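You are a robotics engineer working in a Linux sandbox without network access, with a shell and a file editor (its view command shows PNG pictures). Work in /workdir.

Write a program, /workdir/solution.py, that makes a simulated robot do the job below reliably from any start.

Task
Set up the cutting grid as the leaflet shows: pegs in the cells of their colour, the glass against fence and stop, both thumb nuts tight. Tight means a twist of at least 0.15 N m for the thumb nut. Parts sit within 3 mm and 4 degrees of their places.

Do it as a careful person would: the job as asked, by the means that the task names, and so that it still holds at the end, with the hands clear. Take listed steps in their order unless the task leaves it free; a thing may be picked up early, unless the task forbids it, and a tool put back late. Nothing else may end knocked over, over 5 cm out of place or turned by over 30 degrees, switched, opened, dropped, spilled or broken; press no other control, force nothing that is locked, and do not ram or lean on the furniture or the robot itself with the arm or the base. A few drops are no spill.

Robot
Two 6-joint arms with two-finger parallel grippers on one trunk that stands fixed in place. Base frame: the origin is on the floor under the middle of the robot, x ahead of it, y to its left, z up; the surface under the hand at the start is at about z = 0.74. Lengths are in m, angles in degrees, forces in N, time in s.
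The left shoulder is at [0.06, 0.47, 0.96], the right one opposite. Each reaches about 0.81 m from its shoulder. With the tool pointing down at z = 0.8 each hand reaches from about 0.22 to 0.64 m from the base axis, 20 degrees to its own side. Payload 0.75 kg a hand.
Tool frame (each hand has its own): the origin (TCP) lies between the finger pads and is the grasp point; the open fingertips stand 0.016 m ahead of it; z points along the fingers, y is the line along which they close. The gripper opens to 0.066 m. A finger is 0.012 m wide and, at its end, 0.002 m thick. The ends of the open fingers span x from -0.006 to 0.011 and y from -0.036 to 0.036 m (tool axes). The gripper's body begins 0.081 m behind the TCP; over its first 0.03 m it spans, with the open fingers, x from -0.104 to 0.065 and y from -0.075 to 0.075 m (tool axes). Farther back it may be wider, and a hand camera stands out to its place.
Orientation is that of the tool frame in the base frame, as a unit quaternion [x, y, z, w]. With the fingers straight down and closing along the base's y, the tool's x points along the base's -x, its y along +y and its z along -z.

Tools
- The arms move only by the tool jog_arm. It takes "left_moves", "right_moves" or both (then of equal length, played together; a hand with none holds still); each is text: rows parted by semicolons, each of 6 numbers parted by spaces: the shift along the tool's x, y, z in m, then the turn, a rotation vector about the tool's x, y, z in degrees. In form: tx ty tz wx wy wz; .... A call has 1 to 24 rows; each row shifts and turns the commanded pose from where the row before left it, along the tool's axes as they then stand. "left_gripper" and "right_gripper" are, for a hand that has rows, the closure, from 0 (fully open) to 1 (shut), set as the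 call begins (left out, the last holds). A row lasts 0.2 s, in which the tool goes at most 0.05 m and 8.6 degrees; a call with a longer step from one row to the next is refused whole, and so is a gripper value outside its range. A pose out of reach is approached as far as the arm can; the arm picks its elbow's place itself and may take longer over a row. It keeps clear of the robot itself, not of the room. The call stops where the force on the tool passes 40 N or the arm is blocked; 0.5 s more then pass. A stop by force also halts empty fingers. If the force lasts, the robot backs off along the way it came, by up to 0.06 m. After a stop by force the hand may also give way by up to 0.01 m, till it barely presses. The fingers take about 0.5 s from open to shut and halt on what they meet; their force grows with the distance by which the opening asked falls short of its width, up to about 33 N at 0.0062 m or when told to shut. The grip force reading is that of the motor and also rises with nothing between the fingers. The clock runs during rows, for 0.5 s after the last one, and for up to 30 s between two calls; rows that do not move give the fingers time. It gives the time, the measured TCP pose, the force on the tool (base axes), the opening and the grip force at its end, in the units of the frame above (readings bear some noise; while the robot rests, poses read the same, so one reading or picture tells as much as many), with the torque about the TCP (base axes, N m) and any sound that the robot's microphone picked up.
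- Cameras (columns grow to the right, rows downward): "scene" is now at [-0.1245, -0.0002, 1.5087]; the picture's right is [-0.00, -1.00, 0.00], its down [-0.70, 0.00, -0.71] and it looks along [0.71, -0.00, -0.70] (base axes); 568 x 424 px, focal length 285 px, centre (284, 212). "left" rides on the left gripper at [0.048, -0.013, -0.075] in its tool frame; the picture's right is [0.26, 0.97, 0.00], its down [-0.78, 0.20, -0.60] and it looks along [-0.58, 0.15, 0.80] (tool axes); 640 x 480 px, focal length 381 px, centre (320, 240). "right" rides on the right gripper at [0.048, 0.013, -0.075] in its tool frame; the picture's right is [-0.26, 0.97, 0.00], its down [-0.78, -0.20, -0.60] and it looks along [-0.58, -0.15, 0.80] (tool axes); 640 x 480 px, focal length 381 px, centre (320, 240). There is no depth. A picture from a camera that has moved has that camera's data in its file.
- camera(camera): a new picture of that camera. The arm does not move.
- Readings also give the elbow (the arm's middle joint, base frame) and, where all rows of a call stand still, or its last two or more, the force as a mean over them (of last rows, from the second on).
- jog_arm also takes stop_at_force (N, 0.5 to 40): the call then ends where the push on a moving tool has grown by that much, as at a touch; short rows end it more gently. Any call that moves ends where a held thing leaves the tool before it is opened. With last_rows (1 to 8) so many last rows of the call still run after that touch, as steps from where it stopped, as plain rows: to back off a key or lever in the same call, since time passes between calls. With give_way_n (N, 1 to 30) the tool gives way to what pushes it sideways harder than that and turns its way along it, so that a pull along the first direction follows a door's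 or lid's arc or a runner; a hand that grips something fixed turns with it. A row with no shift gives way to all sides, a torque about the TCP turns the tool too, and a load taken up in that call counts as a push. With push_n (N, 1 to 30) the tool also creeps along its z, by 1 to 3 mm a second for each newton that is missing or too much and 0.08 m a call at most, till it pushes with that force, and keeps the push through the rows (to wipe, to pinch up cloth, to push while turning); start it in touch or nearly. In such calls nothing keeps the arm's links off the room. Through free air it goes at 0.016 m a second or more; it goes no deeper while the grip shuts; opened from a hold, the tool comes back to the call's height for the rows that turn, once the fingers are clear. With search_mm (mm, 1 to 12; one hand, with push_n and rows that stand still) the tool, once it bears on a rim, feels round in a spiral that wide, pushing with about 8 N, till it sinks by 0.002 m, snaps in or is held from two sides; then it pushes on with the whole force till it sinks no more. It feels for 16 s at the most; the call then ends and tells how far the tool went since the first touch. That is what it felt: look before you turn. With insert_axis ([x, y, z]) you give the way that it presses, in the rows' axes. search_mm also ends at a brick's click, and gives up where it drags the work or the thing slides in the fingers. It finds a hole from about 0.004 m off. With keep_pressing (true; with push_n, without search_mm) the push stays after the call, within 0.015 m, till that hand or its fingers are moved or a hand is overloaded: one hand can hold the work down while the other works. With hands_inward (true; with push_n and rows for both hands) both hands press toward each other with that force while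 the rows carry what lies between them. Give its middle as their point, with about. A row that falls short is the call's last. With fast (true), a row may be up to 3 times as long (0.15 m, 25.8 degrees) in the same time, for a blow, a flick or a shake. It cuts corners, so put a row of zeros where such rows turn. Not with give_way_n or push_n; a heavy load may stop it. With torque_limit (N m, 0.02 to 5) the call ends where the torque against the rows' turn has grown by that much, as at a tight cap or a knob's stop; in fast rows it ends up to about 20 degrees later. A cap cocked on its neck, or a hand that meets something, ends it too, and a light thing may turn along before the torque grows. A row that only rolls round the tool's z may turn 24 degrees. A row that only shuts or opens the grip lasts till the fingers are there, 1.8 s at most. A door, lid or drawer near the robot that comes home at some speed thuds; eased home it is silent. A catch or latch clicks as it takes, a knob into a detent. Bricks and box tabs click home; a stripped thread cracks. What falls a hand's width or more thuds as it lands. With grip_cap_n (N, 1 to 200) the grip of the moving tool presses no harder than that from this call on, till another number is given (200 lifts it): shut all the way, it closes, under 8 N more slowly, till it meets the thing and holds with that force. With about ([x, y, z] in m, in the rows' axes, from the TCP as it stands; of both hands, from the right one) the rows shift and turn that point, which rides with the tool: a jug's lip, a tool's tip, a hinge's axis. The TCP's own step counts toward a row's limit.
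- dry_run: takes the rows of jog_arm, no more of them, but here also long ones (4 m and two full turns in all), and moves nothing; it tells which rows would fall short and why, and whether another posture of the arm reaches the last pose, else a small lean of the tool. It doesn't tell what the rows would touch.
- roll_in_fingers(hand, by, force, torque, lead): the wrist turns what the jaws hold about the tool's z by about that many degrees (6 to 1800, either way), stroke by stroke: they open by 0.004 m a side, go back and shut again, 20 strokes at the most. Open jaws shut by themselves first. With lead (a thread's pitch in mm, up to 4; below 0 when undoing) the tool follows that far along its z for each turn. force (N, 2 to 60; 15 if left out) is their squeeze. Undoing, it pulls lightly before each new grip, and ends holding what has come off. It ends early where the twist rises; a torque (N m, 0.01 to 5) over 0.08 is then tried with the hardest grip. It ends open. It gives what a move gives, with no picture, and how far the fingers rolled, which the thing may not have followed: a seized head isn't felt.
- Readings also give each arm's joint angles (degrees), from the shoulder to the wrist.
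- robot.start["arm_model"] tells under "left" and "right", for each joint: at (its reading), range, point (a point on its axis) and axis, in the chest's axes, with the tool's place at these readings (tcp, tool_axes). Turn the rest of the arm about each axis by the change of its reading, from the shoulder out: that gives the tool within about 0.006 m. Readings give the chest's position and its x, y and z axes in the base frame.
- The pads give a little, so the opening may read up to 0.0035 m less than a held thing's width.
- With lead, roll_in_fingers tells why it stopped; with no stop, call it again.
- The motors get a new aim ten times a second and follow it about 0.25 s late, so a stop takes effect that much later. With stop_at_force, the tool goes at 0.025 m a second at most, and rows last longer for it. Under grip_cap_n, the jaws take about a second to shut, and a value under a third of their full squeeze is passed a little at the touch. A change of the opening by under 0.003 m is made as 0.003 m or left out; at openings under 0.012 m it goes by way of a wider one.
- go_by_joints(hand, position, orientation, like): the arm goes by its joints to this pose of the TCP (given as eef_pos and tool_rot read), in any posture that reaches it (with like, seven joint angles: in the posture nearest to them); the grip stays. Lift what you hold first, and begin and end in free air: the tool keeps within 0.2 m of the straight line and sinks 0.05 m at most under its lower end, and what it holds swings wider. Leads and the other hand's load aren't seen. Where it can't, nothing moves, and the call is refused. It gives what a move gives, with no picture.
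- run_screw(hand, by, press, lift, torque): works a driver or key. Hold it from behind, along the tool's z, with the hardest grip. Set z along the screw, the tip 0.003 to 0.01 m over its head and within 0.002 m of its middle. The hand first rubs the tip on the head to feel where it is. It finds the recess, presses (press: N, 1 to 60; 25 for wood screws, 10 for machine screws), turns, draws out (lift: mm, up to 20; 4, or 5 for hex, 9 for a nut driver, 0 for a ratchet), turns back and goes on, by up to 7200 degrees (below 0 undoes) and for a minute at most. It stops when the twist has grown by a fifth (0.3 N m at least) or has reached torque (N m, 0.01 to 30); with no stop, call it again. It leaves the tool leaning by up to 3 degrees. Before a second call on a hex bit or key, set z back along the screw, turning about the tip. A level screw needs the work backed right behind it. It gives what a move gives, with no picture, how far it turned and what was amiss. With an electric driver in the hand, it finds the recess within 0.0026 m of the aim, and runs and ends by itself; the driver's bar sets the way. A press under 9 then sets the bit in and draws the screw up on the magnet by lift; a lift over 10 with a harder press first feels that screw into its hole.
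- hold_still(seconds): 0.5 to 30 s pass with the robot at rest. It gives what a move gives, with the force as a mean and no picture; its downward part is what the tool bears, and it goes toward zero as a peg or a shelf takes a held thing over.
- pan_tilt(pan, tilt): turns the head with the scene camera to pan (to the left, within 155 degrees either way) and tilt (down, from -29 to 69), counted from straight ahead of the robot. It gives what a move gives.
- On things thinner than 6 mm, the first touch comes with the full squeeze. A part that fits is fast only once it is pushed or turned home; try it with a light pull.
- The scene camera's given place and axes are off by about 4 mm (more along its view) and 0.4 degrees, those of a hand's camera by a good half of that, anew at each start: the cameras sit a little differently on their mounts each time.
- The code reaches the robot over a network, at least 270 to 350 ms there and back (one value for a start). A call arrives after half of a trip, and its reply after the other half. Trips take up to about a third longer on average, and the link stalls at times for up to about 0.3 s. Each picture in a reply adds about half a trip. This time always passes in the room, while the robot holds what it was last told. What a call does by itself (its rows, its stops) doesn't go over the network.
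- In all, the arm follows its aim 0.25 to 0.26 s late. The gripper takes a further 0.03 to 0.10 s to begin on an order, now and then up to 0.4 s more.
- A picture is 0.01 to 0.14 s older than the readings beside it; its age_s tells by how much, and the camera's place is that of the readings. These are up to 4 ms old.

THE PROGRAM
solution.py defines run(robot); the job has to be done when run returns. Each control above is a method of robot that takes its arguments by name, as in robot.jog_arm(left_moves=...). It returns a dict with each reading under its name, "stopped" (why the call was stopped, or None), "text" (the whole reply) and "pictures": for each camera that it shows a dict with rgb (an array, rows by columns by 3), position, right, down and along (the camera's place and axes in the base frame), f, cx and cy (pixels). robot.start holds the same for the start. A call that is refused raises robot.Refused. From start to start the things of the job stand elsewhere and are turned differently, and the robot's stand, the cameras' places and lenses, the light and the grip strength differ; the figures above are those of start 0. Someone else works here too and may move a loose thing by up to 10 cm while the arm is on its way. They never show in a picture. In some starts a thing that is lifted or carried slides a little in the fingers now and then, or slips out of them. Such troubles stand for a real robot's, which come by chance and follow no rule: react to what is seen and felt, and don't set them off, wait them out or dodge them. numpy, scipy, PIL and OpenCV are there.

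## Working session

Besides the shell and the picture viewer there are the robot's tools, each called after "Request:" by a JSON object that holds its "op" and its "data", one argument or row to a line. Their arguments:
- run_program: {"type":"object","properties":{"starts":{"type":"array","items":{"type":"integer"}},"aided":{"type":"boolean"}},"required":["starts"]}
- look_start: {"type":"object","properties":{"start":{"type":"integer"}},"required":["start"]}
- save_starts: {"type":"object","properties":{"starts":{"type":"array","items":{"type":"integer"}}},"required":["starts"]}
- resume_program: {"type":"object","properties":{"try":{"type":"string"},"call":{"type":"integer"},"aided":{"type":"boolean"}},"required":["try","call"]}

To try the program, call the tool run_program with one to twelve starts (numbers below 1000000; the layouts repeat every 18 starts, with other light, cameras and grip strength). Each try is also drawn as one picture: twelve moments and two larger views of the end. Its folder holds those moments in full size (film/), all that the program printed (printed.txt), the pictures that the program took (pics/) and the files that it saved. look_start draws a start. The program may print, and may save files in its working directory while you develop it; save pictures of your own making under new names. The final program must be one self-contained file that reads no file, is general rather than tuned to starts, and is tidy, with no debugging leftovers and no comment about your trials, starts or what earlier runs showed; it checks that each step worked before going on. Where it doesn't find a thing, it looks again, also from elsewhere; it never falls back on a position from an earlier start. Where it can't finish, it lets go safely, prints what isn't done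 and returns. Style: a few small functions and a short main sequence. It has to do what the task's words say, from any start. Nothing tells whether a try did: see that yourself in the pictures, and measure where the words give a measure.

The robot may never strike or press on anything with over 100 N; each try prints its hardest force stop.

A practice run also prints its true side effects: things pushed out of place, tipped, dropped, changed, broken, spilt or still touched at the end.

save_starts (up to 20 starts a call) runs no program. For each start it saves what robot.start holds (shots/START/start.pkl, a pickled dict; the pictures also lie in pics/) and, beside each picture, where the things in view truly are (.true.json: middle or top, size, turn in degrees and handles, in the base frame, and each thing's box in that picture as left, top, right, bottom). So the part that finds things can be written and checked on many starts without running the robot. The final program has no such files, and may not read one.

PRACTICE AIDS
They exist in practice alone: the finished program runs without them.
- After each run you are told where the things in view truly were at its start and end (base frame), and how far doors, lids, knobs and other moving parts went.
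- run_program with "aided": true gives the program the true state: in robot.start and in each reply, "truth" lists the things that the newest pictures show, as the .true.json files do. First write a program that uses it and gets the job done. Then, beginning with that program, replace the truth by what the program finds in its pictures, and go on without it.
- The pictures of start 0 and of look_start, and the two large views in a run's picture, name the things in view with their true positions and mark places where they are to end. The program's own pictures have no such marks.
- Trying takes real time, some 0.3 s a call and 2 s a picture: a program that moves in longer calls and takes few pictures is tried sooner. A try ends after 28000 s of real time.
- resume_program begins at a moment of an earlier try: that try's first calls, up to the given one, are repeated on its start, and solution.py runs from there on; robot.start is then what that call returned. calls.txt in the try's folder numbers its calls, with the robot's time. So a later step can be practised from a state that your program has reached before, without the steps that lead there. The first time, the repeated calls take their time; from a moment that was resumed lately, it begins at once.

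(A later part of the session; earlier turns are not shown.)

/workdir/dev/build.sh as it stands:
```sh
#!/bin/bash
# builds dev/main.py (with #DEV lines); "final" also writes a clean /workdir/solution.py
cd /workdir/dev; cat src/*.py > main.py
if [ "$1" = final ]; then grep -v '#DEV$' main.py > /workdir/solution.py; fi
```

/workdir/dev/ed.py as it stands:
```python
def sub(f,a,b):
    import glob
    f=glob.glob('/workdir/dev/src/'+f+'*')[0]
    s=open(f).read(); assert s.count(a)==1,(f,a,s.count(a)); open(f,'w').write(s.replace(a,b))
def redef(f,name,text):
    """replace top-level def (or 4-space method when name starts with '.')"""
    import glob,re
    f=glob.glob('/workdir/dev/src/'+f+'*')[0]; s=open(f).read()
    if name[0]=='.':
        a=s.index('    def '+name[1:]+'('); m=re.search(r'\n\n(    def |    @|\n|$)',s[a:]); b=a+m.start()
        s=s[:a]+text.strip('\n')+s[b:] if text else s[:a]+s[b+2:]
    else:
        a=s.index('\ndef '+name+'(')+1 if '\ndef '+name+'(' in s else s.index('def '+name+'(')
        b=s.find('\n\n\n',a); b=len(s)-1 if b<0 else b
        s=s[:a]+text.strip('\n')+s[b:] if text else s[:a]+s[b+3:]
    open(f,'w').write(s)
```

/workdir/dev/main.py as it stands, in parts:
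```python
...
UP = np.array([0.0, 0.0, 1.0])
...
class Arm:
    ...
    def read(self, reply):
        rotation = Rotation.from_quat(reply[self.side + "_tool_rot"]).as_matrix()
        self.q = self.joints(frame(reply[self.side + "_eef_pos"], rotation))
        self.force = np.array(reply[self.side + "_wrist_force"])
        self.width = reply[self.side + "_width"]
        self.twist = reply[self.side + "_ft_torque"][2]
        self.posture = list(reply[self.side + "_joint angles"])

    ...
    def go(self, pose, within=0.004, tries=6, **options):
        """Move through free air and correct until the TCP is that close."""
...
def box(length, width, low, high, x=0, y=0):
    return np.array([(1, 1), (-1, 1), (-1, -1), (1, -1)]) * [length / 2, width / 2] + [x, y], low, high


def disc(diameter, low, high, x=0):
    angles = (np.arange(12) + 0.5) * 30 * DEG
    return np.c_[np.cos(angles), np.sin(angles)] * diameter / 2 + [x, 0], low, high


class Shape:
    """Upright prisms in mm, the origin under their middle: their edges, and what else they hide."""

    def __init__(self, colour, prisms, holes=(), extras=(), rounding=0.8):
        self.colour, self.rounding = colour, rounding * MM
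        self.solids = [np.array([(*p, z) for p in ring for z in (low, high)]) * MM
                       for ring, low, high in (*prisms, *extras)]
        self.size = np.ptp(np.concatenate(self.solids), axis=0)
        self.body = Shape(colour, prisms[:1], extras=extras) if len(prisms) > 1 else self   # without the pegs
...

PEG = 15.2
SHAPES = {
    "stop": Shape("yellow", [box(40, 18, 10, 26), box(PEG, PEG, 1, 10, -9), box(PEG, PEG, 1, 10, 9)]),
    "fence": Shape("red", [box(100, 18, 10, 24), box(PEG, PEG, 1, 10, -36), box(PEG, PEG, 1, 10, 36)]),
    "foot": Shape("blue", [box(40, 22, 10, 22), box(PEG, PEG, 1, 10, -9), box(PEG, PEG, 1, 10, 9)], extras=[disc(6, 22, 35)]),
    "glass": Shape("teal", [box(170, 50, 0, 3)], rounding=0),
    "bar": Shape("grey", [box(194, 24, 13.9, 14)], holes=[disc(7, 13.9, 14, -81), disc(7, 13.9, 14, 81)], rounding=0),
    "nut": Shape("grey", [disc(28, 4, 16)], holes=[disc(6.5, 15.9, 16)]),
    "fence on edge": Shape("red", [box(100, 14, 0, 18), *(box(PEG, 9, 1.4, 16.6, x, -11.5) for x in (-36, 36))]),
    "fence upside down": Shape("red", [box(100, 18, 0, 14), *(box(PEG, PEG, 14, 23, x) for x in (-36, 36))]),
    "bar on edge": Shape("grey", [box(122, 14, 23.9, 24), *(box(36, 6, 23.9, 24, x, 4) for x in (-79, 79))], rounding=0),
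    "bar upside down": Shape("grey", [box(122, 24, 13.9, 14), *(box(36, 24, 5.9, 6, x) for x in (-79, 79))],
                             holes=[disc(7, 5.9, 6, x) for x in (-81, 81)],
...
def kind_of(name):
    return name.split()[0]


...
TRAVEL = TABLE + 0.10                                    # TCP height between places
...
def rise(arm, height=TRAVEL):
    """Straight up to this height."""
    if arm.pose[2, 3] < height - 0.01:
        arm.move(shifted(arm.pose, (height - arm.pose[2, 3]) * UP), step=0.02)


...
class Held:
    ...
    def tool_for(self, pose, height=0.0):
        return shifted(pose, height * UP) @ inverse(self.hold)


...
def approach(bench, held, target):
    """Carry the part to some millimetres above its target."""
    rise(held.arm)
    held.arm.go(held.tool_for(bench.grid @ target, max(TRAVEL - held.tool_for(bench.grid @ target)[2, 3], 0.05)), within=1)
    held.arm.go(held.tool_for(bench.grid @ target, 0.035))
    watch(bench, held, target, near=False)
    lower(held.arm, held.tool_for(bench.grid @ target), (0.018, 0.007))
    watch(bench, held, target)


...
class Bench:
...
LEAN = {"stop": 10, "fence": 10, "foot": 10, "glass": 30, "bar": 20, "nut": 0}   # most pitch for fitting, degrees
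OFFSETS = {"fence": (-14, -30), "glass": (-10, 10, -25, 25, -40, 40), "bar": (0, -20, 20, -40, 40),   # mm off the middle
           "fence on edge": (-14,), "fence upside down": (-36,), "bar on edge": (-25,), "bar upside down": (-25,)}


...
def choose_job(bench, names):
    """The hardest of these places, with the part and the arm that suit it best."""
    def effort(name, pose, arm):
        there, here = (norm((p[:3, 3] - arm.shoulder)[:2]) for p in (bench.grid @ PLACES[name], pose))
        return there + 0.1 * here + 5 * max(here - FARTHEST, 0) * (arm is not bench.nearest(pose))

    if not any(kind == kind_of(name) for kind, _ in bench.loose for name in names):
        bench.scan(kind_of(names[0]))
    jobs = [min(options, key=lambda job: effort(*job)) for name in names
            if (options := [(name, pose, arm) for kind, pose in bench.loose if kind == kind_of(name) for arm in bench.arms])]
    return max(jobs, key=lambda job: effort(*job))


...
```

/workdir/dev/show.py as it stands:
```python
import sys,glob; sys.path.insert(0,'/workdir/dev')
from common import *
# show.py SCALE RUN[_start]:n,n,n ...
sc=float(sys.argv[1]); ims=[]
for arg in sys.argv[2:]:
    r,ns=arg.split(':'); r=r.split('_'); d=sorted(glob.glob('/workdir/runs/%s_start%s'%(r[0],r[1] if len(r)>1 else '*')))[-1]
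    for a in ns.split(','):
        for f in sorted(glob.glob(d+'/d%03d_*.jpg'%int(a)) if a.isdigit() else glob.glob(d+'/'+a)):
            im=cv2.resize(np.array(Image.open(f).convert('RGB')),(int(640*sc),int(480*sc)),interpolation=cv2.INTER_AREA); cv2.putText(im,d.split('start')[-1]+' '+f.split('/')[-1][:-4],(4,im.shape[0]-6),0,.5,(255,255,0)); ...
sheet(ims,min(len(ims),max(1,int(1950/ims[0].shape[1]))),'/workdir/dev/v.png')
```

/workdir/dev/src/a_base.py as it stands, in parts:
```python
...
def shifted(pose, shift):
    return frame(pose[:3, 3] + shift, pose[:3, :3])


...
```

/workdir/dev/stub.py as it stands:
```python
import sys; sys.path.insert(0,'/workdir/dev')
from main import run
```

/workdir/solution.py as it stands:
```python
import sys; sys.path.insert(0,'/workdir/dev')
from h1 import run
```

```bash
cd /workdir/dev; cat > /tmp/x.py <<'EOF'
from ed import *
sub('e','''    "foot": Shape("blue", [box(40, 22, 10, 22), box(PEG, PEG, 1, 10, -9), box(PEG, PEG, 1, 10, 9)], extras=[disc(6, 22, 35)]),
''','''    "foot": Shape("blue", [box(40, 22, 10, 22), *pegs(9)], extras=[disc(6, 22, 35)]),
''')
sub('e','''[box(40, 18, 10, 26), box(PEG, PEG, 1, 10, -9), box(PEG, PEG, 1, 10, 9)]''','''[box(40, 18, 10, 26), *pegs(9)]''')
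sub('e','''[box(100, 18, 10, 24), box(PEG, PEG, 1, 10, -36), box(PEG, PEG, 1, 10, 36)]''','''[box(100, 18, 10, 24), *pegs(36)]''')
sub('e','''[box(100, 18, 0, 14), *(box(PEG, PEG, 14, 23, x) for x in (-36, 36))]''','''[box(100, 18, 0, 14), *pegs(36, 14)]''')
sub('e','''*(box(PEG, 9, 1.4, 16.6, x, -11.5) for x in (-36, 36))''','''*(box(15.2, 9, 1.4, 16.6, x, -11.5) for x in (-36, 36))''')
sub('e','''PEG = 15.2
''','')
sub('e','''class Shape:''','''def pegs(x, low=1):
    return [box(15.2, 15.2, low, low + 9, side * x) for side in (-1, 1)]


class Shape:''')
sub('e','''*(box(36, 6, 23.9, 24, x, 4) for x in (-79, 79))], rounding=0),''','''*(box(36, 6, 23.9, 24, x, 4) for x in (-79, 79))],
                         rounding=0),''')
sub('i','''    rise(held.arm)
    held.arm.go(held.tool_for(bench.grid @ target, max(TRAVEL - held.tool_for(bench.grid @ target)[2, 3], 0.05)), within=1)
    held.arm.go(held.tool_for(bench.grid @ target, 0.035))
''','''    tool = held.tool_for(bench.grid @ target)
    rise(held.arm)
    held.arm.go(shifted(tool, max(TRAVEL - tool[2, 3], 0.05) * UP), within=1)
    held.arm.go(shifted(tool, 0.035 * UP))
''')
sub('k','''OFFSETS = {"fence": (-14, -30), "glass": (-10, 10, -25, 25, -40, 40), "bar": (0, -20, 20, -40, 40),   # mm off the middle
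           "fence on edge": (-14,), "fence upside down": (-36,), "bar on edge": (-25,), "bar upside down": (-25,)}
''','''OFFSETS = {"fence": (-14, -30), "fence on edge": (-14,), "fence upside down": (-36,),   # grips, in mm off the middle
           "bar": (0, -20, 20, -40, 40), "bar on edge": (-25,), "bar upside down": (-25,),
           "glass": (-10, 10, -25, 25, -40, 40)}
''')
sub('k','''    jobs = [min(options, key=lambda job: effort(*job)) for name in names
            if (options := [(name, pose, arm) for kind, pose in bench.loose if kind == kind_of(name) for arm in bench.arms])]
    return max(jobs, key=lambda job: effort(*job))''','''    ways = [[(name, pose, arm) for kind, pose in bench.loose if kind == kind_of(name) for arm in bench.arms]
            for name in names]
    return max((min(jobs, key=effort) for jobs in ways if jobs), key=effort)''')
sub('k','''    def effort(name, pose, arm):
''','''    def effort(job):
        name, pose, arm = job
''')
EOF
PYTHONPATH=. python /tmp/x.py; ./build.sh; python -c "import main; print(main.SHAPES['fence upside down'].size, main.SHAPES['foot'].size)"; grep -n "PEG" src/*.py; cp stub.py /workdir/solution.py
```

```text
[0.1  0.02 0.02] [0.04 0.02 0.03]
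```

Request:
{"op": "run_program", "data": {
  "starts": [146],
  "aided": true
}}

```text
start 146: the program ran to its end; ended at 1604 s after 772 calls; force stops 0; side effects: none; picture: runs/063_start146/film.png
truly, at the start (base frame, m): waffle cutting grid middle [0.491, 0.047, 0.748], turned -96.0 degrees; squaring fence middle [0.333, 0.345, 0.752], turned 41.0 degrees; glass stop middle [0.462, 0.313, 0.753], turned 77.0 degrees; bar foot middle [0.461, 0.422, 0.757], turned 149.0 degrees; bar foot middle [0.321, -0.087, 0.757], turned -145.0 degrees; long teal glass strip middle [0.539, 0.356, 0.759], turned -94.0 degrees; guide bar middle [0.589, -0.3, 0.747], turned 63.0 degrees; thumb nut middle [0.496, -0.172, 0.748], turned 27.0 degrees; thumb nut middle [0.345, -0.216, 0.748], turned -104.0 degrees; strip rest middle [0.539, 0.356, 0.749], turned -94.0 degrees
truly, at the end (base frame, m): waffle cutting grid middle [0.342, -0.051, 0.748], turned -98.0 degrees; squaring fence middle [0.307, 0.036, 0.758], turned -98.0 degrees; glass stop middle [0.357, 0.066, 0.759], turned 82.0 degrees; bar foot middle [0.422, -0.062, 0.763], turned 81.0 degrees; bar foot middle [0.261, -0.04, 0.764], turned -99.0 degrees; long teal glass strip middle [0.333, -0.026, 0.757], turned -98.0 degrees; guide bar middle [0.342, -0.051, 0.767], turned 82.0 degrees; thumb nut middle [0.261, -0.04, 0.782], turned 75.0 degrees; thumb nut middle [0.422, -0.062, 0.782], turned -75.0 degrees; strip rest middle [0.539, 0.355, 0.749], turned -94.0 degrees
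Trouble: the glass has slipped in the fingers
The cutting grid is set up.
```

Request:
{"op": "run_program", "data": {
  "starts": [147,148,149,150,151,152,153,154,155,156,157,158],
  "aided": true
}}

```text
start 147: the program ran to its end; ended at 1625 s after 770 calls; force stops 0; side effects: none; picture: runs/064_start147/film.png
truly, at the start (base frame, m): waffle cutting grid middle [0.503, 0.109, 0.748], turned -85.0 degrees; squaring fence middle [0.295, 0.282, 0.752], turned 94.0 degrees; glass stop middle [0.503, 0.301, 0.753], turned 39.0 degrees; bar foot middle [0.422, 0.365, 0.757], turned -132.0 degrees; bar foot middle [0.568, -0.261, 0.757], turned 58.0 degrees; long teal glass strip middle [0.608, 0.395, 0.759], turned -100.0 degrees; guide bar middle [0.476, -0.165, 0.747], turned 110.0 degrees; thumb nut middle [0.27, -0.042, 0.748], turned 24.0 degrees; thumb nut middle [0.461, -0.27, 0.748], turned -24.0 degrees
truly, at the end (base frame, m): waffle cutting grid middle [0.352, -0.07, 0.748], turned -86.0 degrees; squaring fence middle [0.3, 0.007, 0.758], turned 94.0 degrees; glass stop middle [0.342, 0.047, 0.759], turned 94.0 degrees; bar foot middle [0.432, -0.064, 0.763], turned 94.0 degrees; bar foot middle [0.271, -0.076, 0.763], turned 93.0 degrees; long teal glass strip middle [0.339, -0.048, 0.757], turned 94.0 degrees; guide bar middle [0.352, -0.07, 0.767], turned 94.0 degrees; thumb nut middle [0.432, -0.064, 0.782], turned -165.0 degrees; thumb nut middle [0.271, -0.076, 0.782], turned -57.0 degrees
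Trouble: the stop has slipped in the fingers
The cutting grid is set up.

start 148: the program ran to its end; ended at 1587 s after 780 calls; force stops 0; side effects: none; picture: runs/064_start148/film.png
truly, at the start (base frame, m): waffle cutting grid middle [0.402, -0.096, 0.748], turned -94.0 degrees; squaring fence middle [0.443, 0.325, 0.752], turned 139.0 degrees; glass stop middle [0.46, 0.143, 0.753], turned -167.0 degrees; bar foot middle [0.37, 0.182, 0.757], turned -91.0 degrees; bar foot middle [0.31, -0.416, 0.757], turned -27.0 degrees; long teal glass strip middle [0.556, 0.21, 0.759], turned -90.0 degrees; guide bar middle [0.539, -0.361, 0.747], turned 28.0 degrees; thumb nut middle [0.433, -0.283, 0.748], turned -176.0 degrees; thumb nut middle [0.326, -0.298, 0.748], turned 140.0 degrees; strip rest middle [0.556, 0.21, 0.749], turned -90.0 degrees
truly, at the end (base frame, m): waffle cutting grid middle [0.357, -0.059, 0.748], turned -94.0 degrees; squaring fence middle [0.317, 0.025, 0.758], turned 86.0 degrees; glass stop middle [0.364, 0.058, 0.759], turned -94.0 degrees; bar foot middle [0.438, -0.064, 0.763], turned 85.0 degrees; long teal glass strip middle [0.347, -0.035, 0.757], turned 86.0 degrees; guide bar middle [0.357, -0.058, 0.767], turned 86.0 degrees; thumb nut middle [0.276, -0.053, 0.782], turned -123.0 degrees; thumb nut middle [0.438, -0.064, 0.782], turned 153.0 degrees
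Trouble: the foot has slipped in the fingers
Trouble: the foot has slipped in the fingers
The cutting grid is set up.

start 149: the program ran to its end; ended at 1717 s after 832 calls; force stops 0; side effects: none; picture: runs/064_start149/film.png
truly, at the start (base frame, m): waffle cutting grid middle [0.51, 0.001, 0.748], turned -100.0 degrees; squaring fence middle [0.309, 0.263, 0.752], turned -86.0 degrees; glass stop middle [0.407, 0.232, 0.753], turned 88.0 degrees; bar foot middle [0.502, 0.343, 0.757], turned 77.0 degrees; bar foot middle [0.686, -0.284, 0.757], turned -151.0 degrees; long teal glass strip middle [0.59, 0.296, 0.759], turned -90.0 degrees; guide bar middle [0.344, -0.316, 0.747], turned 163.0 degrees; thumb nut middle [0.498, -0.229, 0.748], turned 76.0 degrees; thumb nut middle [0.47, -0.327, 0.748], turned 48.0 degrees
truly, at the end (base frame, m): waffle cutting grid middle [0.386, -0.096, 0.748], turned -98.0 degrees; squaring fence middle [0.353, -0.01, 0.758], turned -98.0 degrees; glass stop middle [0.402, 0.019, 0.759], turned 82.0 degrees; bar foot middle [0.306, -0.085, 0.763], turned 82.0 degrees; bar foot middle [0.466, -0.108, 0.763], turned -99.0 degrees; long teal glass strip middle [0.378, -0.073, 0.757], turned -98.0 degrees; guide bar middle [0.386, -0.096, 0.767], turned 81.0 degrees; thumb nut middle [0.466, -0.108, 0.782], turned 103.0 degrees; thumb nut middle [0.306, -0.085, 0.782], turned 172.0 degrees
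Trouble: the glass has slipped in the fingers
The cutting grid is set up.

start 150: the program ran to its end; ended at 2289 s after 1083 calls; force stops 0; side effects: none; picture: runs/064_start150/film.png
truly, at the start (base frame, m): waffle cutting grid middle [0.429, 0.07, 0.748], turned -91.0 degrees; squaring fence middle [0.304, 0.327, 0.752], turned -56.0 degrees; glass stop middle [0.555, 0.319, 0.753], turned -24.0 degrees; bar foot middle [0.498, 0.302, 0.757], turned -11.0 degrees; bar foot middle [0.502, -0.187, 0.757], turned -74.0 degrees; long teal glass strip middle [0.467, 0.431, 0.759], turned -92.0 degrees; guide bar middle [0.482, -0.317, 0.747], turned -87.0 degrees; thumb nut middle [0.601, -0.031, 0.748], turned -56.0 degrees; thumb nut middle [0.332, -0.217, 0.748], turned 0.0 degrees; strip rest middle [0.467, 0.431, 0.749], turned -92.0 degrees
truly, at the end (base frame, m): waffle cutting grid middle [0.349, -0.06, 0.748], turned -92.0 degrees; squaring fence middle [0.306, 0.023, 0.758], turned -92.0 degrees; glass stop middle [0.353, 0.057, 0.759], turned -92.0 degrees; bar foot middle [0.429, -0.063, 0.763], turned -93.0 degrees; bar foot middle [0.268, -0.057, 0.763], turned -93.0 degrees; long teal glass strip middle [0.338, -0.036, 0.757], turned -93.0 degrees; guide bar middle [0.349, -0.059, 0.767], turned -92.0 degrees; thumb nut middle [0.268, -0.057, 0.782], turned -110.0 degrees; thumb nut middle [0.429, -0.063, 0.782], turned 143.0 degrees; strip rest middle [0.467, 0.431, 0.749], turned -92.0 degrees
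Trouble: the stop has slipped in the fingers
Trouble: the foot has slipped in the fingers
Trouble: the glass has slipped in the fingers
Trouble: the left arm was stopped on its way
Trouble: the bar has slipped in the fingers
Trouble: the bar has slipped in the fingers
Trouble: the right arm was stopped on its way
Trouble: the bar has slipped in the fingers
Trouble: the bar has slipped in the fingers
Trouble: the bar has slipped in the fingers
Trouble: the bar has slipped in the fingers
The cutting grid is set up.

start 151: the program ran to its end; ended at 1608 s after 777 calls; force stops 0; side effects: none; picture: runs/064_start151/film.png
truly, at the start (base frame, m): waffle cutting grid middle [0.469, 0.076, 0.748], turned 84.0 degrees; squaring fence middle [0.404, 0.421, 0.752], turned -67.0 degrees; glass stop middle [0.413, 0.321, 0.753], turned -118.0 degrees; bar foot middle [0.344, 0.373, 0.757], turned -71.0 degrees; bar foot middle [0.361, -0.225, 0.757], turned 55.0 degrees; long teal glass strip middle [0.564, 0.383, 0.759], turned -90.0 degrees; guide bar middle [0.621, -0.275, 0.747], turned 118.0 degrees; thumb nut middle [0.442, -0.114, 0.748], turned -108.0 degrees; thumb nut middle [0.618, -0.172, 0.748], turned -63.0 degrees
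truly, at the end (base frame, m): waffle cutting grid middle [0.359, -0.053, 0.748], turned 83.0 degrees; squaring fence middle [0.393, -0.139, 0.758], turned -97.0 degrees; glass stop middle [0.344, -0.169, 0.759], turned -97.0 degrees; bar foot middle [0.439, -0.063, 0.764], turned -99.0 degrees; bar foot middle [0.278, -0.043, 0.764], turned 81.0 degrees; long teal glass strip middle [0.367, -0.077, 0.757], turned -98.0 degrees; guide bar middle [0.359, -0.053, 0.767], turned 83.0 degrees; thumb nut middle [0.439, -0.063, 0.782], turned 171.0 degrees; thumb nut middle [0.278, -0.043, 0.782], turned -95.0 degrees; strip rest middle [0.564, 0.383, 0.749], turned -90.0 degrees
The cutting grid is set up.

start 152: the program ran to its end; ended at 1660 s after 767 calls; force stops 0; side effects: none; picture: runs/064_start152/film.png
truly, at the start (base frame, m): waffle cutting grid middle [0.423, 0.103, 0.748], turned -95.0 degrees; squaring fence middle [0.347, 0.403, 0.752], turned 151.0 degrees; glass stop middle [0.42, 0.333, 0.753], turned -149.0 degrees; bar foot middle [0.473, 0.37, 0.757], turned 115.0 degrees; bar foot middle [0.5, -0.231, 0.757], turned 23.0 degrees; long teal glass strip middle [0.554, 0.36, 0.759], turned -98.0 degrees; guide bar middle [0.638, -0.234, 0.747], turned -140.0 degrees; thumb nut middle [0.588, -0.092, 0.748], turned 94.0 degrees; thumb nut middle [0.336, -0.094, 0.748], turned 112.0 degrees; strip rest middle [0.554, 0.36, 0.749], turned -98.0 degrees
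truly, at the end (base frame, m): waffle cutting grid middle [0.334, -0.054, 0.748], turned -95.0 degrees; squaring fence middle [0.296, 0.031, 0.758], turned 84.0 degrees; glass stop middle [0.345, 0.062, 0.759], turned -95.0 degrees; bar foot middle [0.415, -0.062, 0.763], turned 84.0 degrees; bar foot middle [0.253, -0.046, 0.763], turned 83.0 degrees; long teal glass strip middle [0.325, -0.03, 0.757], turned -96.0 degrees; guide bar middle [0.335, -0.054, 0.767], turned -95.0 degrees; thumb nut middle [0.253, -0.046, 0.782], turned 75.0 degrees; thumb nut middle [0.415, -0.062, 0.782], turned -72.0 degrees; strip rest middle [0.554, 0.36, 0.749], turned -98.0 degrees
The cutting grid is set up.

start 153: the program ran to its end; ended at 1224 s after 614 calls; force stops 0; side effects: none; picture: runs/064_start153/film.png
truly, at the start (base frame, m): waffle cutting grid middle [0.502, 0.084, 0.748], turned -85.0 degrees; squaring fence middle [0.462, 0.355, 0.752], turned -169.0 degrees; glass stop middle [0.452, 0.298, 0.753], turned -28.0 degrees; bar foot middle [0.368, 0.44, 0.757], turned 17.0 degrees; bar foot middle [0.329, 0.099, 0.757], turned 104.0 degrees; long teal glass strip middle [0.662, 0.349, 0.759], turned -118.0 degrees; guide bar middle [0.311, -0.145, 0.747], turned 2.0 degrees; thumb nut middle [0.393, -0.123, 0.748], turned -59.0 degrees; thumb nut middle [0.414, -0.187, 0.748], turned -71.0 degrees; cutting grid leaflet middle [0.752, -0.007, 0.873], turned -92.0 degrees
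truly, at the end (base frame, m): waffle cutting grid middle [0.343, 0.013, 0.748], turned -85.0 degrees; squaring fence middle [0.291, 0.09, 0.758], turned 94.0 degrees; glass stop middle [0.333, 0.129, 0.759], turned 95.0 degrees; bar foot middle [0.424, 0.019, 0.763], turned -85.0 degrees; bar foot middle [0.262, 0.006, 0.763], turned 95.0 degrees; long teal glass strip middle [0.33, 0.035, 0.757], turned 94.0 degrees; guide bar middle [0.344, 0.014, 0.767], turned -86.0 degrees; thumb nut middle [0.423, -0.469, 0.748], turned 170.0 degrees; thumb nut middle [0.421, -0.181, 0.753], turned -115.0 degrees
Trouble: the stop is not where it was seen
Trouble: the stop has slipped in the fingers
Trouble: the fence has slipped in the fingers
Trouble: the glass has slipped in the fingers
Trouble: the glass is out of reach
Trouble: the right arm was stopped on its way
Trouble: the nut is not where it was seen
Trouble: the nut is not where it was seen
Trouble: the nut is not where it was seen
Trouble: the nut is not where it was seen
Trouble: there is no room to slide the grid within reach
Trouble: there is no room to slide the grid within reach
Trouble: there is no room to slide the grid within reach
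Trouble: there is no room to slide the grid within reach
Trouble: there is no room to slide the grid within reach
Trouble: there is no room to slide the grid within reach
Trouble: there is no room to slide the grid within reach
Trouble: there is no room to slide the grid within reach
Not done: nut 1, nut 2

start 154: the program ran to its end; ended at 1596 s after 766 calls; force stops 0; side effects: none; picture: runs/064_start154/film.png
truly, at the start (base frame, m): waffle cutting grid middle [0.466, -0.043, 0.748], turned -91.0 degrees; squaring fence middle [0.367, 0.228, 0.752], turned 101.0 degrees; glass stop middle [0.446, 0.193, 0.753], turned -172.0 degrees; bar foot middle [0.29, 0.034, 0.757], turned 174.0 degrees; bar foot middle [0.404, -0.251, 0.757], turned 29.0 degrees; long teal glass strip middle [0.612, 0.25, 0.759], turned -78.0 degrees; guide bar middle [0.487, -0.313, 0.747], turned 3.0 degrees; thumb nut middle [0.342, -0.307, 0.748], turned 78.0 degrees; thumb nut middle [0.664, -0.371, 0.748], turned 59.0 degrees; strip rest middle [0.612, 0.25, 0.749], turned -78.0 degrees; cutting grid leaflet middle [0.743, -0.09, 0.873], turned -81.0 degrees
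truly, at the end (base frame, m): waffle cutting grid middle [0.35, -0.064, 0.748], turned -91.0 degrees; squaring fence middle [0.307, 0.018, 0.758], turned 89.0 degrees; glass stop middle [0.353, 0.053, 0.759], turned -91.0 degrees; bar foot middle [0.269, -0.062, 0.763], turned 87.0 degrees; bar foot middle [0.431, -0.066, 0.763], turned 88.0 degrees; long teal glass strip middle [0.34, -0.041, 0.757], turned -92.0 degrees; guide bar middle [0.351, -0.064, 0.767], turned -91.0 degrees; thumb nut middle [0.431, -0.066, 0.782], turned -160.0 degrees; thumb nut middle [0.269, -0.062, 0.782], turned 171.0 degrees
The cutting grid is set up.

start 155: the program ran to its end; ended at 1704 s after 806 calls; force stops 0; side effects: none; picture: runs/064_start155/film.png
truly, at the start (base frame, m): waffle cutting grid middle [0.491, 0.093, 0.748], turned -88.0 degrees; squaring fence middle [0.417, 0.379, 0.752], turned -128.0 degrees; glass stop middle [0.499, 0.333, 0.753], turned -14.0 degrees; bar foot middle [0.272, 0.245, 0.757], turned 65.0 degrees; bar foot middle [0.442, -0.136, 0.757], turned -156.0 degrees; long teal glass strip middle [0.57, 0.364, 0.759], turned -83.0 degrees; guide bar middle [0.667, -0.239, 0.747], turned 83.0 degrees; thumb nut middle [0.526, -0.139, 0.748], turned -26.0 degrees; thumb nut middle [0.58, -0.127, 0.748], turned 11.0 degrees; strip rest middle [0.57, 0.364, 0.749], turned -83.0 degrees
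truly, at the end (base frame, m): waffle cutting grid middle [0.347, -0.065, 0.748], turned -90.0 degrees; squaring fence middle [0.301, 0.016, 0.758], turned 90.0 degrees; glass stop middle [0.346, 0.053, 0.759], turned 90.0 degrees; bar foot middle [0.428, -0.064, 0.763], turned -91.0 degrees; bar foot middle [0.266, -0.065, 0.763], turned -91.0 degrees; long teal glass strip middle [0.335, -0.042, 0.757], turned -90.0 degrees; guide bar middle [0.347, -0.065, 0.767], turned 90.0 degrees; thumb nut middle [0.428, -0.064, 0.782], turned -11.0 degrees; thumb nut middle [0.266, -0.065, 0.782], turned -1.0 degrees; strip rest middle [0.57, 0.364, 0.749], turned -83.0 degrees
Trouble: the fence is not where it was seen
Trouble: the bar has slipped in the fingers
Trouble: the bar does not sit right
The cutting grid is set up.

start 156: the program ran to its end; ended at 1451 s after 721 calls; force stops 0; side effects: none; picture: runs/064_start156/film.png
truly, at the start (base frame, m): waffle cutting grid middle [0.438, -0.032, 0.748], turned -22.0 degrees; squaring fence middle [0.327, 0.255, 0.752], turned 95.0 degrees; glass stop middle [0.406, 0.167, 0.753], turned -137.0 degrees; bar foot middle [0.446, 0.272, 0.757], turned -10.0 degrees; bar foot middle [0.332, -0.307, 0.757], turned 98.0 degrees; long teal glass strip middle [0.567, 0.238, 0.759], turned -117.0 degrees; guide bar middle [0.537, -0.342, 0.747], turned 5.0 degrees; thumb nut middle [0.378, -0.323, 0.748], turned -171.0 degrees; thumb nut middle [0.431, -0.282, 0.748], turned -120.0 degrees
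truly, at the end (base frame, m): waffle cutting grid middle [0.396, -0.132, 0.748], turned -24.0 degrees; squaring fence middle [0.303, -0.14, 0.758], turned 156.0 degrees; glass stop middle [0.288, -0.085, 0.759], turned 156.0 degrees; bar foot middle [0.428, -0.058, 0.763], turned -24.0 degrees; bar foot middle [0.363, -0.206, 0.763], turned -25.0 degrees; long teal glass strip middle [0.37, -0.132, 0.757], turned -24.0 degrees; guide bar middle [0.395, -0.132, 0.767], turned -24.0 degrees; thumb nut middle [0.428, -0.058, 0.782], turned -138.0 degrees; thumb nut middle [0.363, -0.206, 0.782], turned -83.0 degrees
Trouble: the foot is not where it was seen
The cutting grid is set up.

start 157: the program ran to its end; ended at 1897 s after 883 calls; force stops 0; side effects: none; picture: runs/064_start157/film.png
truly, at the start (base frame, m): waffle cutting grid middle [0.434, 0.103, 0.748], turned -3.0 degrees; squaring fence middle [0.318, 0.433, 0.752], turned 54.0 degrees; glass stop middle [0.569, 0.28, 0.753], turned -168.0 degrees; bar foot middle [0.36, 0.315, 0.757], turned 155.0 degrees; bar foot middle [0.436, -0.093, 0.757], turned 20.0 degrees; long teal glass strip middle [0.589, 0.409, 0.759], turned -84.0 degrees; guide bar middle [0.509, -0.231, 0.747], turned 111.0 degrees; thumb nut middle [0.6, -0.051, 0.748], turned -123.0 degrees; thumb nut middle [0.572, -0.126, 0.748], turned 84.0 degrees; strip rest middle [0.589, 0.409, 0.749], turned -84.0 degrees; cutting grid leaflet middle [0.753, 0.056, 0.873], turned -95.0 degrees
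truly, at the end (base frame, m): waffle cutting grid middle [0.362, -0.099, 0.748], turned -5.0 degrees; squaring fence middle [0.277, -0.136, 0.758], turned -5.0 degrees; glass stop middle [0.245, -0.088, 0.759], turned 174.0 degrees; bar foot middle [0.354, -0.179, 0.763], turned 174.0 degrees; bar foot middle [0.37, -0.018, 0.763], turned -5.0 degrees; long teal glass strip middle [0.338, -0.108, 0.757], turned -5.0 degrees; guide bar middle [0.361, -0.098, 0.767], turned 175.0 degrees; thumb nut middle [0.354, -0.179, 0.782], turned -78.0 degrees; thumb nut middle [0.37, -0.018, 0.782], turned 61.0 degrees; strip rest middle [0.589, 0.409, 0.749], turned -84.0 degrees
Trouble: the bar has slipped in the fingers
The cutting grid is set up.

start 158: the program ran to its end; ended at 1551 s after 730 calls; force stops 0; side effects: none; picture: runs/064_start158/film.png
truly, at the start (base frame, m): waffle cutting grid middle [0.438, 0.119, 0.748], turned -7.0 degrees; squaring fence middle [0.289, 0.444, 0.752], turned -105.0 degrees; glass stop middle [0.384, 0.282, 0.753], turned -105.0 degrees; bar foot middle [0.361, 0.516, 0.757], turned 143.0 degrees; bar foot middle [0.289, -0.048, 0.757], turned 0.0 degrees; long teal glass strip middle [0.581, 0.385, 0.759], turned -80.0 degrees; guide bar middle [0.48, -0.081, 0.747], turned -98.0 degrees; thumb nut middle [0.428, -0.18, 0.748], turned -61.0 degrees; thumb nut middle [0.564, -0.231, 0.748], turned -112.0 degrees; strip rest middle [0.581, 0.385, 0.749], turned -80.0 degrees; cutting grid leaflet middle [0.744, 0.073, 0.873], turned -93.0 degrees
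truly, at the end (base frame, m): waffle cutting grid middle [0.363, -0.097, 0.748], turned -8.0 degrees; squaring fence middle [0.277, -0.13, 0.758], turned 172.0 degrees; glass stop middle [0.247, -0.081, 0.759], turned 172.0 degrees; bar foot middle [0.352, -0.177, 0.763], turned 171.0 degrees; bar foot middle [0.374, -0.017, 0.763], turned -8.0 degrees; long teal glass strip middle [0.34, -0.104, 0.757], turned -8.0 degrees; guide bar middle [0.363, -0.097, 0.767], turned -7.0 degrees; thumb nut middle [0.374, -0.017, 0.782], turned -73.0 degrees; thumb nut middle [0.352, -0.177, 0.782], turned -161.0 degrees; strip rest middle [0.581, 0.385, 0.749], turned -80.0 degrees
The cutting grid is set up.
```

```bash
cd /workdir/dev; W=170 ./ls_ 064 153 | sed -E 's/(stop|foot|fence)\[[^]]*\]//g' | grep -v survey | sed -n '18,75p'; grep -n -v "None \[" /workdir/runs/064_start153/jog.txt | cut -c1-420 | head; grep -n -v "None \[" /workdir/runs/064_start150/jog.txt | grep -v torque_limit| cut -c1-420 | head
```

```text
  grasp 0.6 along -0.014 pitch 0 [-16.99  41.14  96.42  -0.    42.43 -27.96] [-37.53  51.99  73.39  -0.02  54.65  47.15] 0.11
TROUBLE the fence has slipped in the fingers 
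===== aside fence False [0.42 0.52]
TRUTH grid(502 84 -85) 
===== job fence left [0.42 0.51] [0.45 0.16]
  grasp 0.5 along -0.014 pitch 0 [  8.42  34.85 108.95   0.    36.2    8.53] [-37.54  51.99  73.31  -0.02  54.72  47.16] 0.11
  CHECK fence 0.77 [1.44 0.54 0.03]
SAVED ['foot 1', 'foot 2'] t 460.6
TRUTH grid(502 84 -85)  
===== job foot 1 left [0.36 0.43] [0.58 0.09]
===== slide [-0.03  0.14  0.  ] from [0.5  0.08] blocking []
TRUTH grid(472 217 -84)  
===== job foot 1 left [0.36 0.43] [0.55 0.22]
  grasp 0.3 along -0.0 pitch 0 [ -5.72  29.76 119.21  -0.    31.02 -22.81] [-26.65  63.42  50.65  -0.01  65.91  57.48] 0.109
  CHECK foot 0.99 [-0.13  0.28  0.37]
TRUTH grid(474 216 -84)   
===== job foot 2 left [0.33 0.1 ] [0.39 0.21]
  grasp 0.2 along 0.0 pitch 0 [-54.39  48.38  82.09  -0.    49.53  22.06] [-38.5   42.73  91.74  -0.01  45.51  45.94] 0.109
  CHECK foot 0.93 [0.26 0.41 0.11]
SAVED ['glass'] t 677.6
TRUTH grid(474 216 -84)    
===== job glass left [0.65 0.34] [0.46 0.24]
  grasp 15.8 along -0.044 pitch 30 [-25.36  80.69  22.16  31.41  79.17  85.48] [-42.41  69.    45.9   19.51  88.42  37.33] 0.029
TROUBLE the glass has slipped in the fingers 
TRUTH grid(474 216 -84)    
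===== job glass left [0.64 0.34] [0.46 0.24]
  grasp 131.6 along -0.028 pitch 20 [-21.12  79.79  20.83  21.11  80.36 -92.94] [ -38.91   60.13   60.43   14.66   74.25 -140.39] 0.044
TROUBLE the glass is out of reach 
TRUTH grid(474 216 -84)    
===== job glass left [0.64 0.34] [0.46 0.24]
  grasp 9.9 along 0.009 pitch 10 [-15.66  78.49  24.4   12.02  71.94 -89.07] [-27.65  46.94  85.12 -12.3   43.07  65.33] 0.078
  CHECK glass 1.0 [0.24 0.37 0.02]
SAVED ['bar'] t 868.8
TRUTH grid(474 216 -84)     glass[-23 -10 0 -1]
===== job bar right [ 0.31 -0.14] [0.47 0.21]
===== slide [-0.14 -0.22  0.  ] from [0.47 0.21] blocking ['bar', 'nut']
  grasp 3.1 along -0.0 pitch 0 [ 52.97  42.75  95.54  -0.55  41.53 -38.5 ] None 0.101
===== aside bar False [ 0.42 -0.47]
TROUBLE the right arm was stopped on its way 
TRUTH grid(474 216 -84)     glass[-23 -10 0 -1] TILT nut 90 at [0.421, -0.181, 0.753]
===== job bar right [ 0.36 -0.25] [0.47 0.21]
===== slide [-0.14 -0.21  0.  ] from [0.47 0.21] blocking ['nut']
  grasp 3.0 along -0.0 pitch 0 [46.48 52.25 76.02 -0.   51.73 -0.79] None 0.103
===== aside nut False [ 0.42 -0.47]
TRUTH grid(474 216 -84)     glass[-23 -10 0 -1] TILT nut 90 at [0.421, -0.181, 0.753]
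===== job bar right [ 0.36 -0.25] [0.47 0.21]
===== slide [-0.14 -0.21  0.  ] from [0.47 0.21] blocking []
TRUTH grid(342 13 -85)     glass[-23 -10 0 -1] TILT nut 90 at [0.421, -0.181, 0.753]
===== job bar right [ 0.36 -0.25] [0.34 0.01]
  grasp 0.3 along -0.0 pitch 0 [ 37.41  37.56 106.11  -2.75  35.59 -22.18] [59.93 65.01 46.14  0.06 68.87 55.44] 0.099
  CHECK bar 0.96 [ 1.29  0.95 -0.19]
SAVED ['nut 1', 'nut 2'] t 1133.4
TRUTH grid(343 13 -85)     glass[-23 -11 0 -1] bar[-1 1 4 -1] TILT nut 90 at [0.421, -0.181, 0.7
===== job nut 1 right [ 0.42 -0.46] [0.42 0.02]
===== slide [ 0.   -0.08  0.  ] from [0.34 0.01] blocking ['nut']
TROUBLE the nut is not where it was seen 
TRUTH grid(343 13 -85)     glass[-23 -11 0 -1] bar[-1 1 4 -1] TILT nut 90 at [0.421, -0.181, 0.7
===== job nut 1 right [ 0.42 -0.46] [0.42 0.02]
247:left 6 aim [-25.5   68.67  25.92  30.85  81.27  88.82] lag [-0.04 -2.63 -1.23  0.03  0.43  0.42] [635.5 307.8 840.5] [-5.1  2.7 -1. ] -0.08 0.0 {} stopped in row 6 (left hand): the held thing left the tool; the commanded pose is now the measured one ['stopped in row 6 (left hand): the held thing left the tool; the commanded pose is now the measured one']
307:right 17 aim [  0.43  27.54 104.85  -1.13  43.52   2.01] lag [-29.57   2.88  -3.31   0.58  -1.16  18.11] [ 366.4 -298.5  834.8] [ 1.7 -0.3 -0.1] -0.03 0.0 {} stopped in row 8 (right hand): the held thing left the tool; the commanded pose is now the measured one ['stopped in row 8 (right hand): the held thing left the tool; the commanded pose is now the measured one']
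288:left 20 aim [-58.47  58.68  46.28   2.29  75.06  32.84] lag [ -4.98   7.29 -14.89  -0.04   6.51  -4.82] [370.9  53.5 838.8] [-3.5  5.5 -1.6] 0.01 0.0 {} stopped in row 16 (left hand): the held thing left the tool; the commanded pose is now the measured one ['stopped in row 16 (left hand): the held thing left the tool; the commanded pose is now the measured one']
362:right 20 aim [ 10.97  28.5  104.45  -2.51  43.9    9.64] lag [-6.   -1.96  0.85  0.19 -1.19 -6.59] [ 414.3 -373.4  815.8] [0.1 1.2 1. ] 0.01 0.0 {} stopped in row 17 (right hand): the held thing left the tool; the commanded pose is now the measured one ['stopped in row 17 (right hand): the held thing left the tool; the commanded pose is now the measured one']
```

View /workdir/runs/064_start153/film.png

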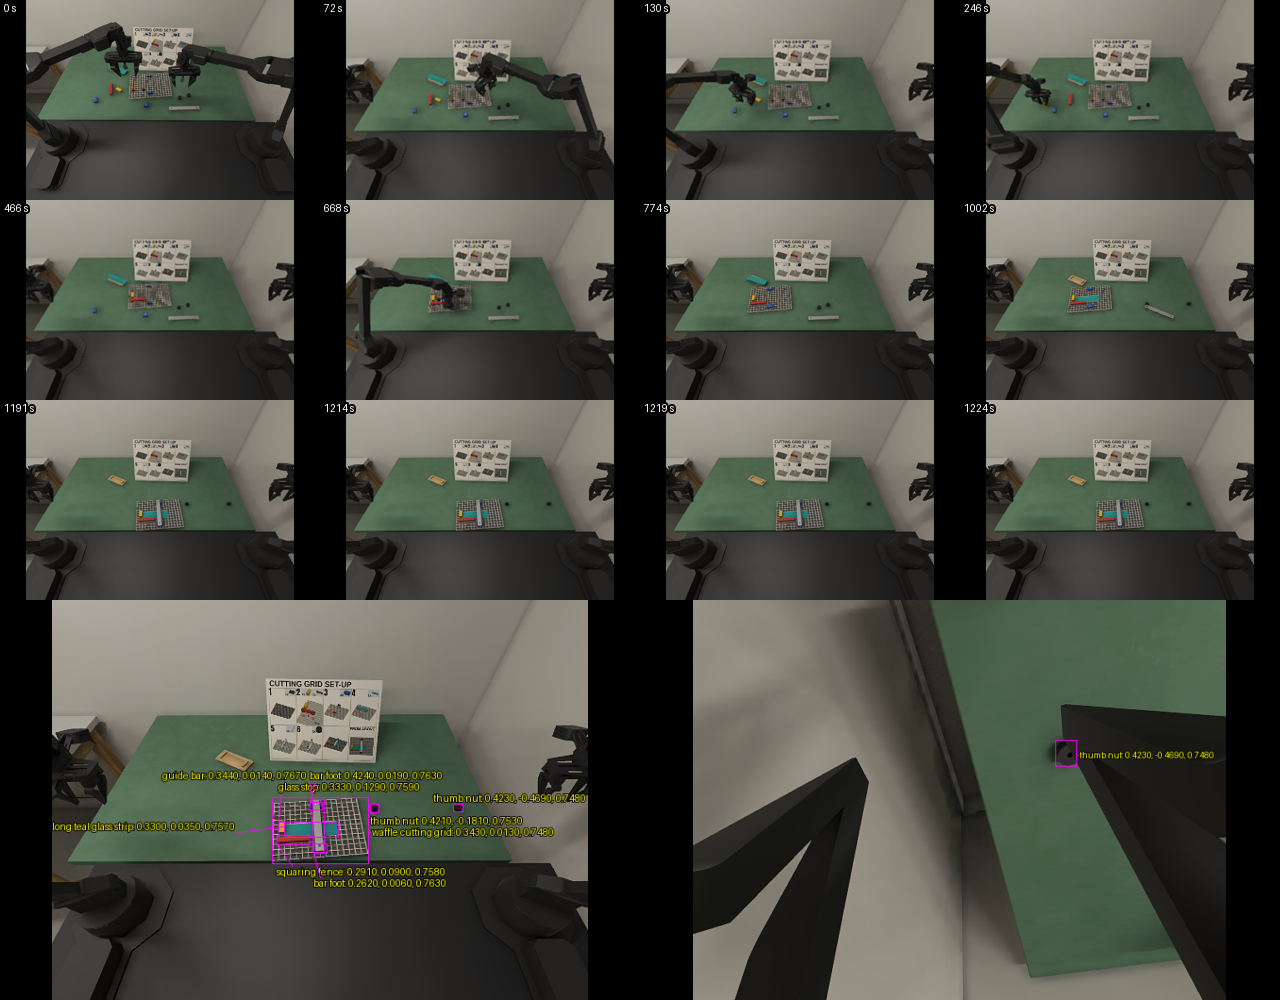

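```bash
cd /workdir/dev; ls /workdir/runs/064_start150/ | grep slid; grep -E "in hand bar|gripped bar|TROUBLE|TRUTH.*TILT|aside|grasp .* along" /workdir/runs/064_start150/log.txt | sed -E 's/(stop|foot|fence)\[[^]]*\]//g'| sed -n '/gripped bar/,$p' | cut -c1-130 | head -60; python show.py 0.6 "064_150:d*slid*"
```

```text
d006_slid_stop.jpg
d037_slid_foot.jpg
d070_slid_glass.jpg
d090_slid_bar.jpg
d096_slid_bar.jpg
d102_slid_bar.jpg
d108_slid_bar.jpg
d114_slid_bar.jpg
d121_slid_bar.jpg
  gripped bar 0.0237 [ 0.    0.04  0.    0.48 -0.   -0.26] row -2.0659991185573743
  in hand bar 0.0237 0.05
  in hand bar 0.0233 nan
TROUBLE the bar has slipped in the fingers 
===== aside bar False [ 0.42 -0.48]
  grasp 0.2 along -0.0 pitch 0 [ -0.32  37.41 105.27  -5.1   38.98   3.98] [57.09 63.26 49.65  0.06 67.1  59.55] 0.098
  gripped bar 0.0233 [ 0.   -0.24  0.   -0.18 -0.    0.03] row -1.6029269725009516
  in hand bar 0.0233 0.18
  in hand bar 0.0233 nan
TROUBLE the bar has slipped in the fingers 
===== aside bar False [ 0.42 -0.41]
TROUBLE the right arm was stopped on its way 
  grasp 0.3 along -0.0 pitch 0 [ 20.64  38.2  103.19   1.77  40.1   18.82] [57.08 63.24 49.69  0.04 67.1  59.54] 0.103
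  gripped bar 0.0237 [ 0.   -0.76  0.    0.04  0.   -0.17] row -2.316879377747836
  in hand bar 0.0237 0.71
  in hand bar 0.0233 nan
TROUBLE the bar has slipped in the fingers 
===== aside bar False [ 0.42 -0.48]
  grasp 20.3 along -0.017 pitch 20 [-3.23 45.37 92.53  0.9  63.65 -4.28] [  61.91   59.48   59.61  -22.31   54.12 -103.51] -0.133
  gripped bar 0.0233 [0.   0.63 0.   0.23 0.   0.08] row nan
  in hand bar 0.0233 None
TROUBLE the bar has slipped in the fingers 
===== aside bar False [ 0.42 -0.41]
  grasp 0.2 along -0.0 pitch 0 [  9.74  37.28 105.09  -0.72  39.52  10.39] [57.08 63.27 49.66  0.06 67.07 59.54] 0.103
  gripped bar 0.0235 [ 0.   -0.33  0.    0.06 -0.    0.31] row -2.283670101270696
  in hand bar 0.0235 0.15
  in hand bar 0.0233 nan
TROUBLE the bar has slipped in the fingers 
===== aside bar False [ 0.41 -0.48]
  grasp 0.2 along -0.0 pitch 0 [ -0.51  35.55 108.98  -5.2   37.02   3.89] [57.06 63.3  49.59  0.07 67.15 59.52] 0.099
  gripped bar 0.0235 [ 0.   -0.31  0.   -0.04 -0.   -0.06] row -2.2934982541903084
  in hand bar 0.0235 0.31
  in hand bar 0.0235 0.5
  in hand bar 0.0233 -5.44
TROUBLE the bar has slipped in the fingers 
===== aside bar False [ 0.42 -0.41]
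  grasp 0.2 along -0.0 pitch 0 [  7.39  37.61 105.73   5.49  36.67   3.05] [57.12 63.28 49.64  0.04 67.11 59.57] 0.098
  gripped bar 0.0237 [ 0.   -0.63  0.    0.11  0.    0.03] row -0.6278222036802356
  in hand bar 0.0237 0.18
  in hand bar 0.0237 0.41
  in hand bar 0.0237 0.03
  in hand bar 0.0237 0.22
  in hand bar 0.0237 0.16
  in hand bar 0.0237 -0.07
  grasp 3.0 along -0.0 pitch 0 [ 42.65  38.   105.08  -0.    36.92  -2.59] None 0.102
===== aside nut False [ 0.42 -0.48]
  grasp 0.0 along -0.0 pitch 0 [ -2.36  37.11 106.9   -0.    35.99  -2.1 ] [ 47.36  61.42  50.4    0.06  68.23 139.43] 0.092
  grasp 7.2 along -0.003 pitch 40 [ 36.22  73.28  42.72  17.61  25.66 -25.03] None 0.044
===== aside nut False [ 0.42 -0.48]
  grasp 0.0 along -0.0 pitch 0 [ -1.21  36.89 107.34  -0.    35.77  -9.25] [ 62.94  45.68  80.89   0.05  53.46 155.24] 0.082
```

View /workdir/dev/v.png

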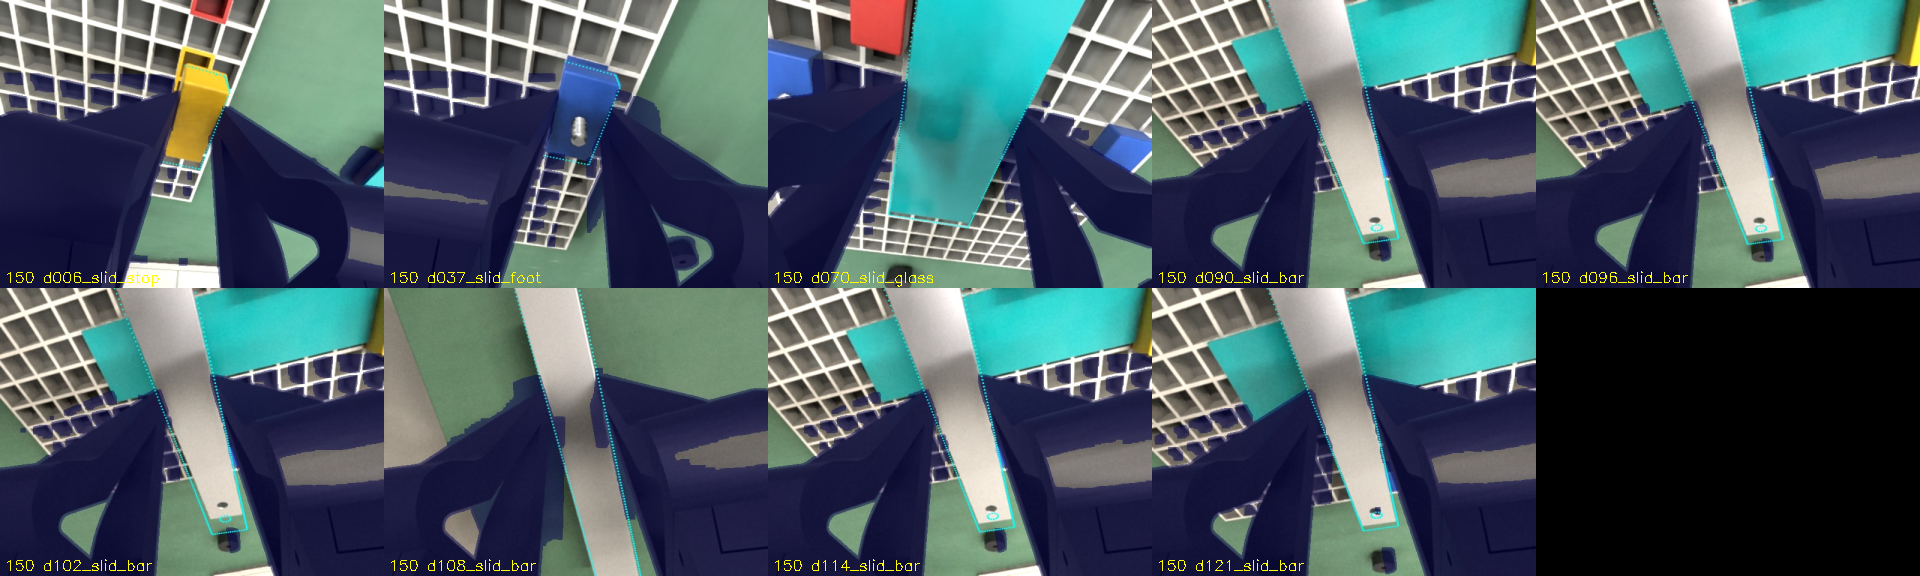

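```bash
cd /workdir/runs; cat > /tmp/s.py <<'EOF'
import glob,re,collections
C=collections.Counter()
for d in sorted(glob.glob('/workdir/runs/0[3-6]*_start*')):
    try: L=open(d+'/log.txt').read().split('\n')
    except: continue
    kind=None; slid=False; aside=False; looks=0
    for i,l in enumerate(L):
        m=re.match(r'  gripped (\w+)',l)
        if m: kind=m.group(1); slid=aside=False; looks=0; C[kind,'picks']+=1
        if l.startswith('  in hand') or l.startswith('  hole'): looks+=1
        if 'TROUBLE' in l and 'slipped in' in l and kind: slid=True; C[kind,'slides']+=1; C['slide at look',min(looks,5)]+=1
        if l.startswith('===== aside'): aside=True
        if 'TROUBLE' in l and 'stopped on its way' in l and kind:
            print(d[14:],kind,'slid' if slid else '','aside' if aside else '',looks); C[kind,'out',slid]+=1; kind=None
for k in sorted(C,key=str): print(k,C[k])
EOF
python /tmp/s.py
```

```text
052_start45 glass   1
052_start45 glass slid  3
053_start68 bar   1
056_start101 glass   1
056_start103 bar   1
057_start120 glass   1
057_start124 glass   1
059_start132 fence   1
060_start134 bar   1
060_start135 glass slid aside 2
060_start135 glass   1
064_start150 glass   1
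064_start150 bar slid aside 2
064_start153 bar  aside 1
('bar', 'out', False) 4
('bar', 'out', True) 1
('bar', 'picks') 191
('bar', 'slides') 41
('fence', 'out', False) 1
('fence', 'picks') 137
('fence', 'slides') 26
('foot', 'picks') 216
('foot', 'slides') 38
('glass', 'out', False) 6
('glass', 'out', True) 2
('glass', 'picks') 187
('glass', 'slides') 25
('nut', 'picks') 189
('nut', 'slides') 4
('slide at look', 0) 10
('slide at look', 1) 38
('slide at look', 2) 68
('slide at look', 3) 17
('slide at look', 4) 9
('slide at look', 5) 6
('stop', 'picks') 96
('stop', 'slides') 14
```

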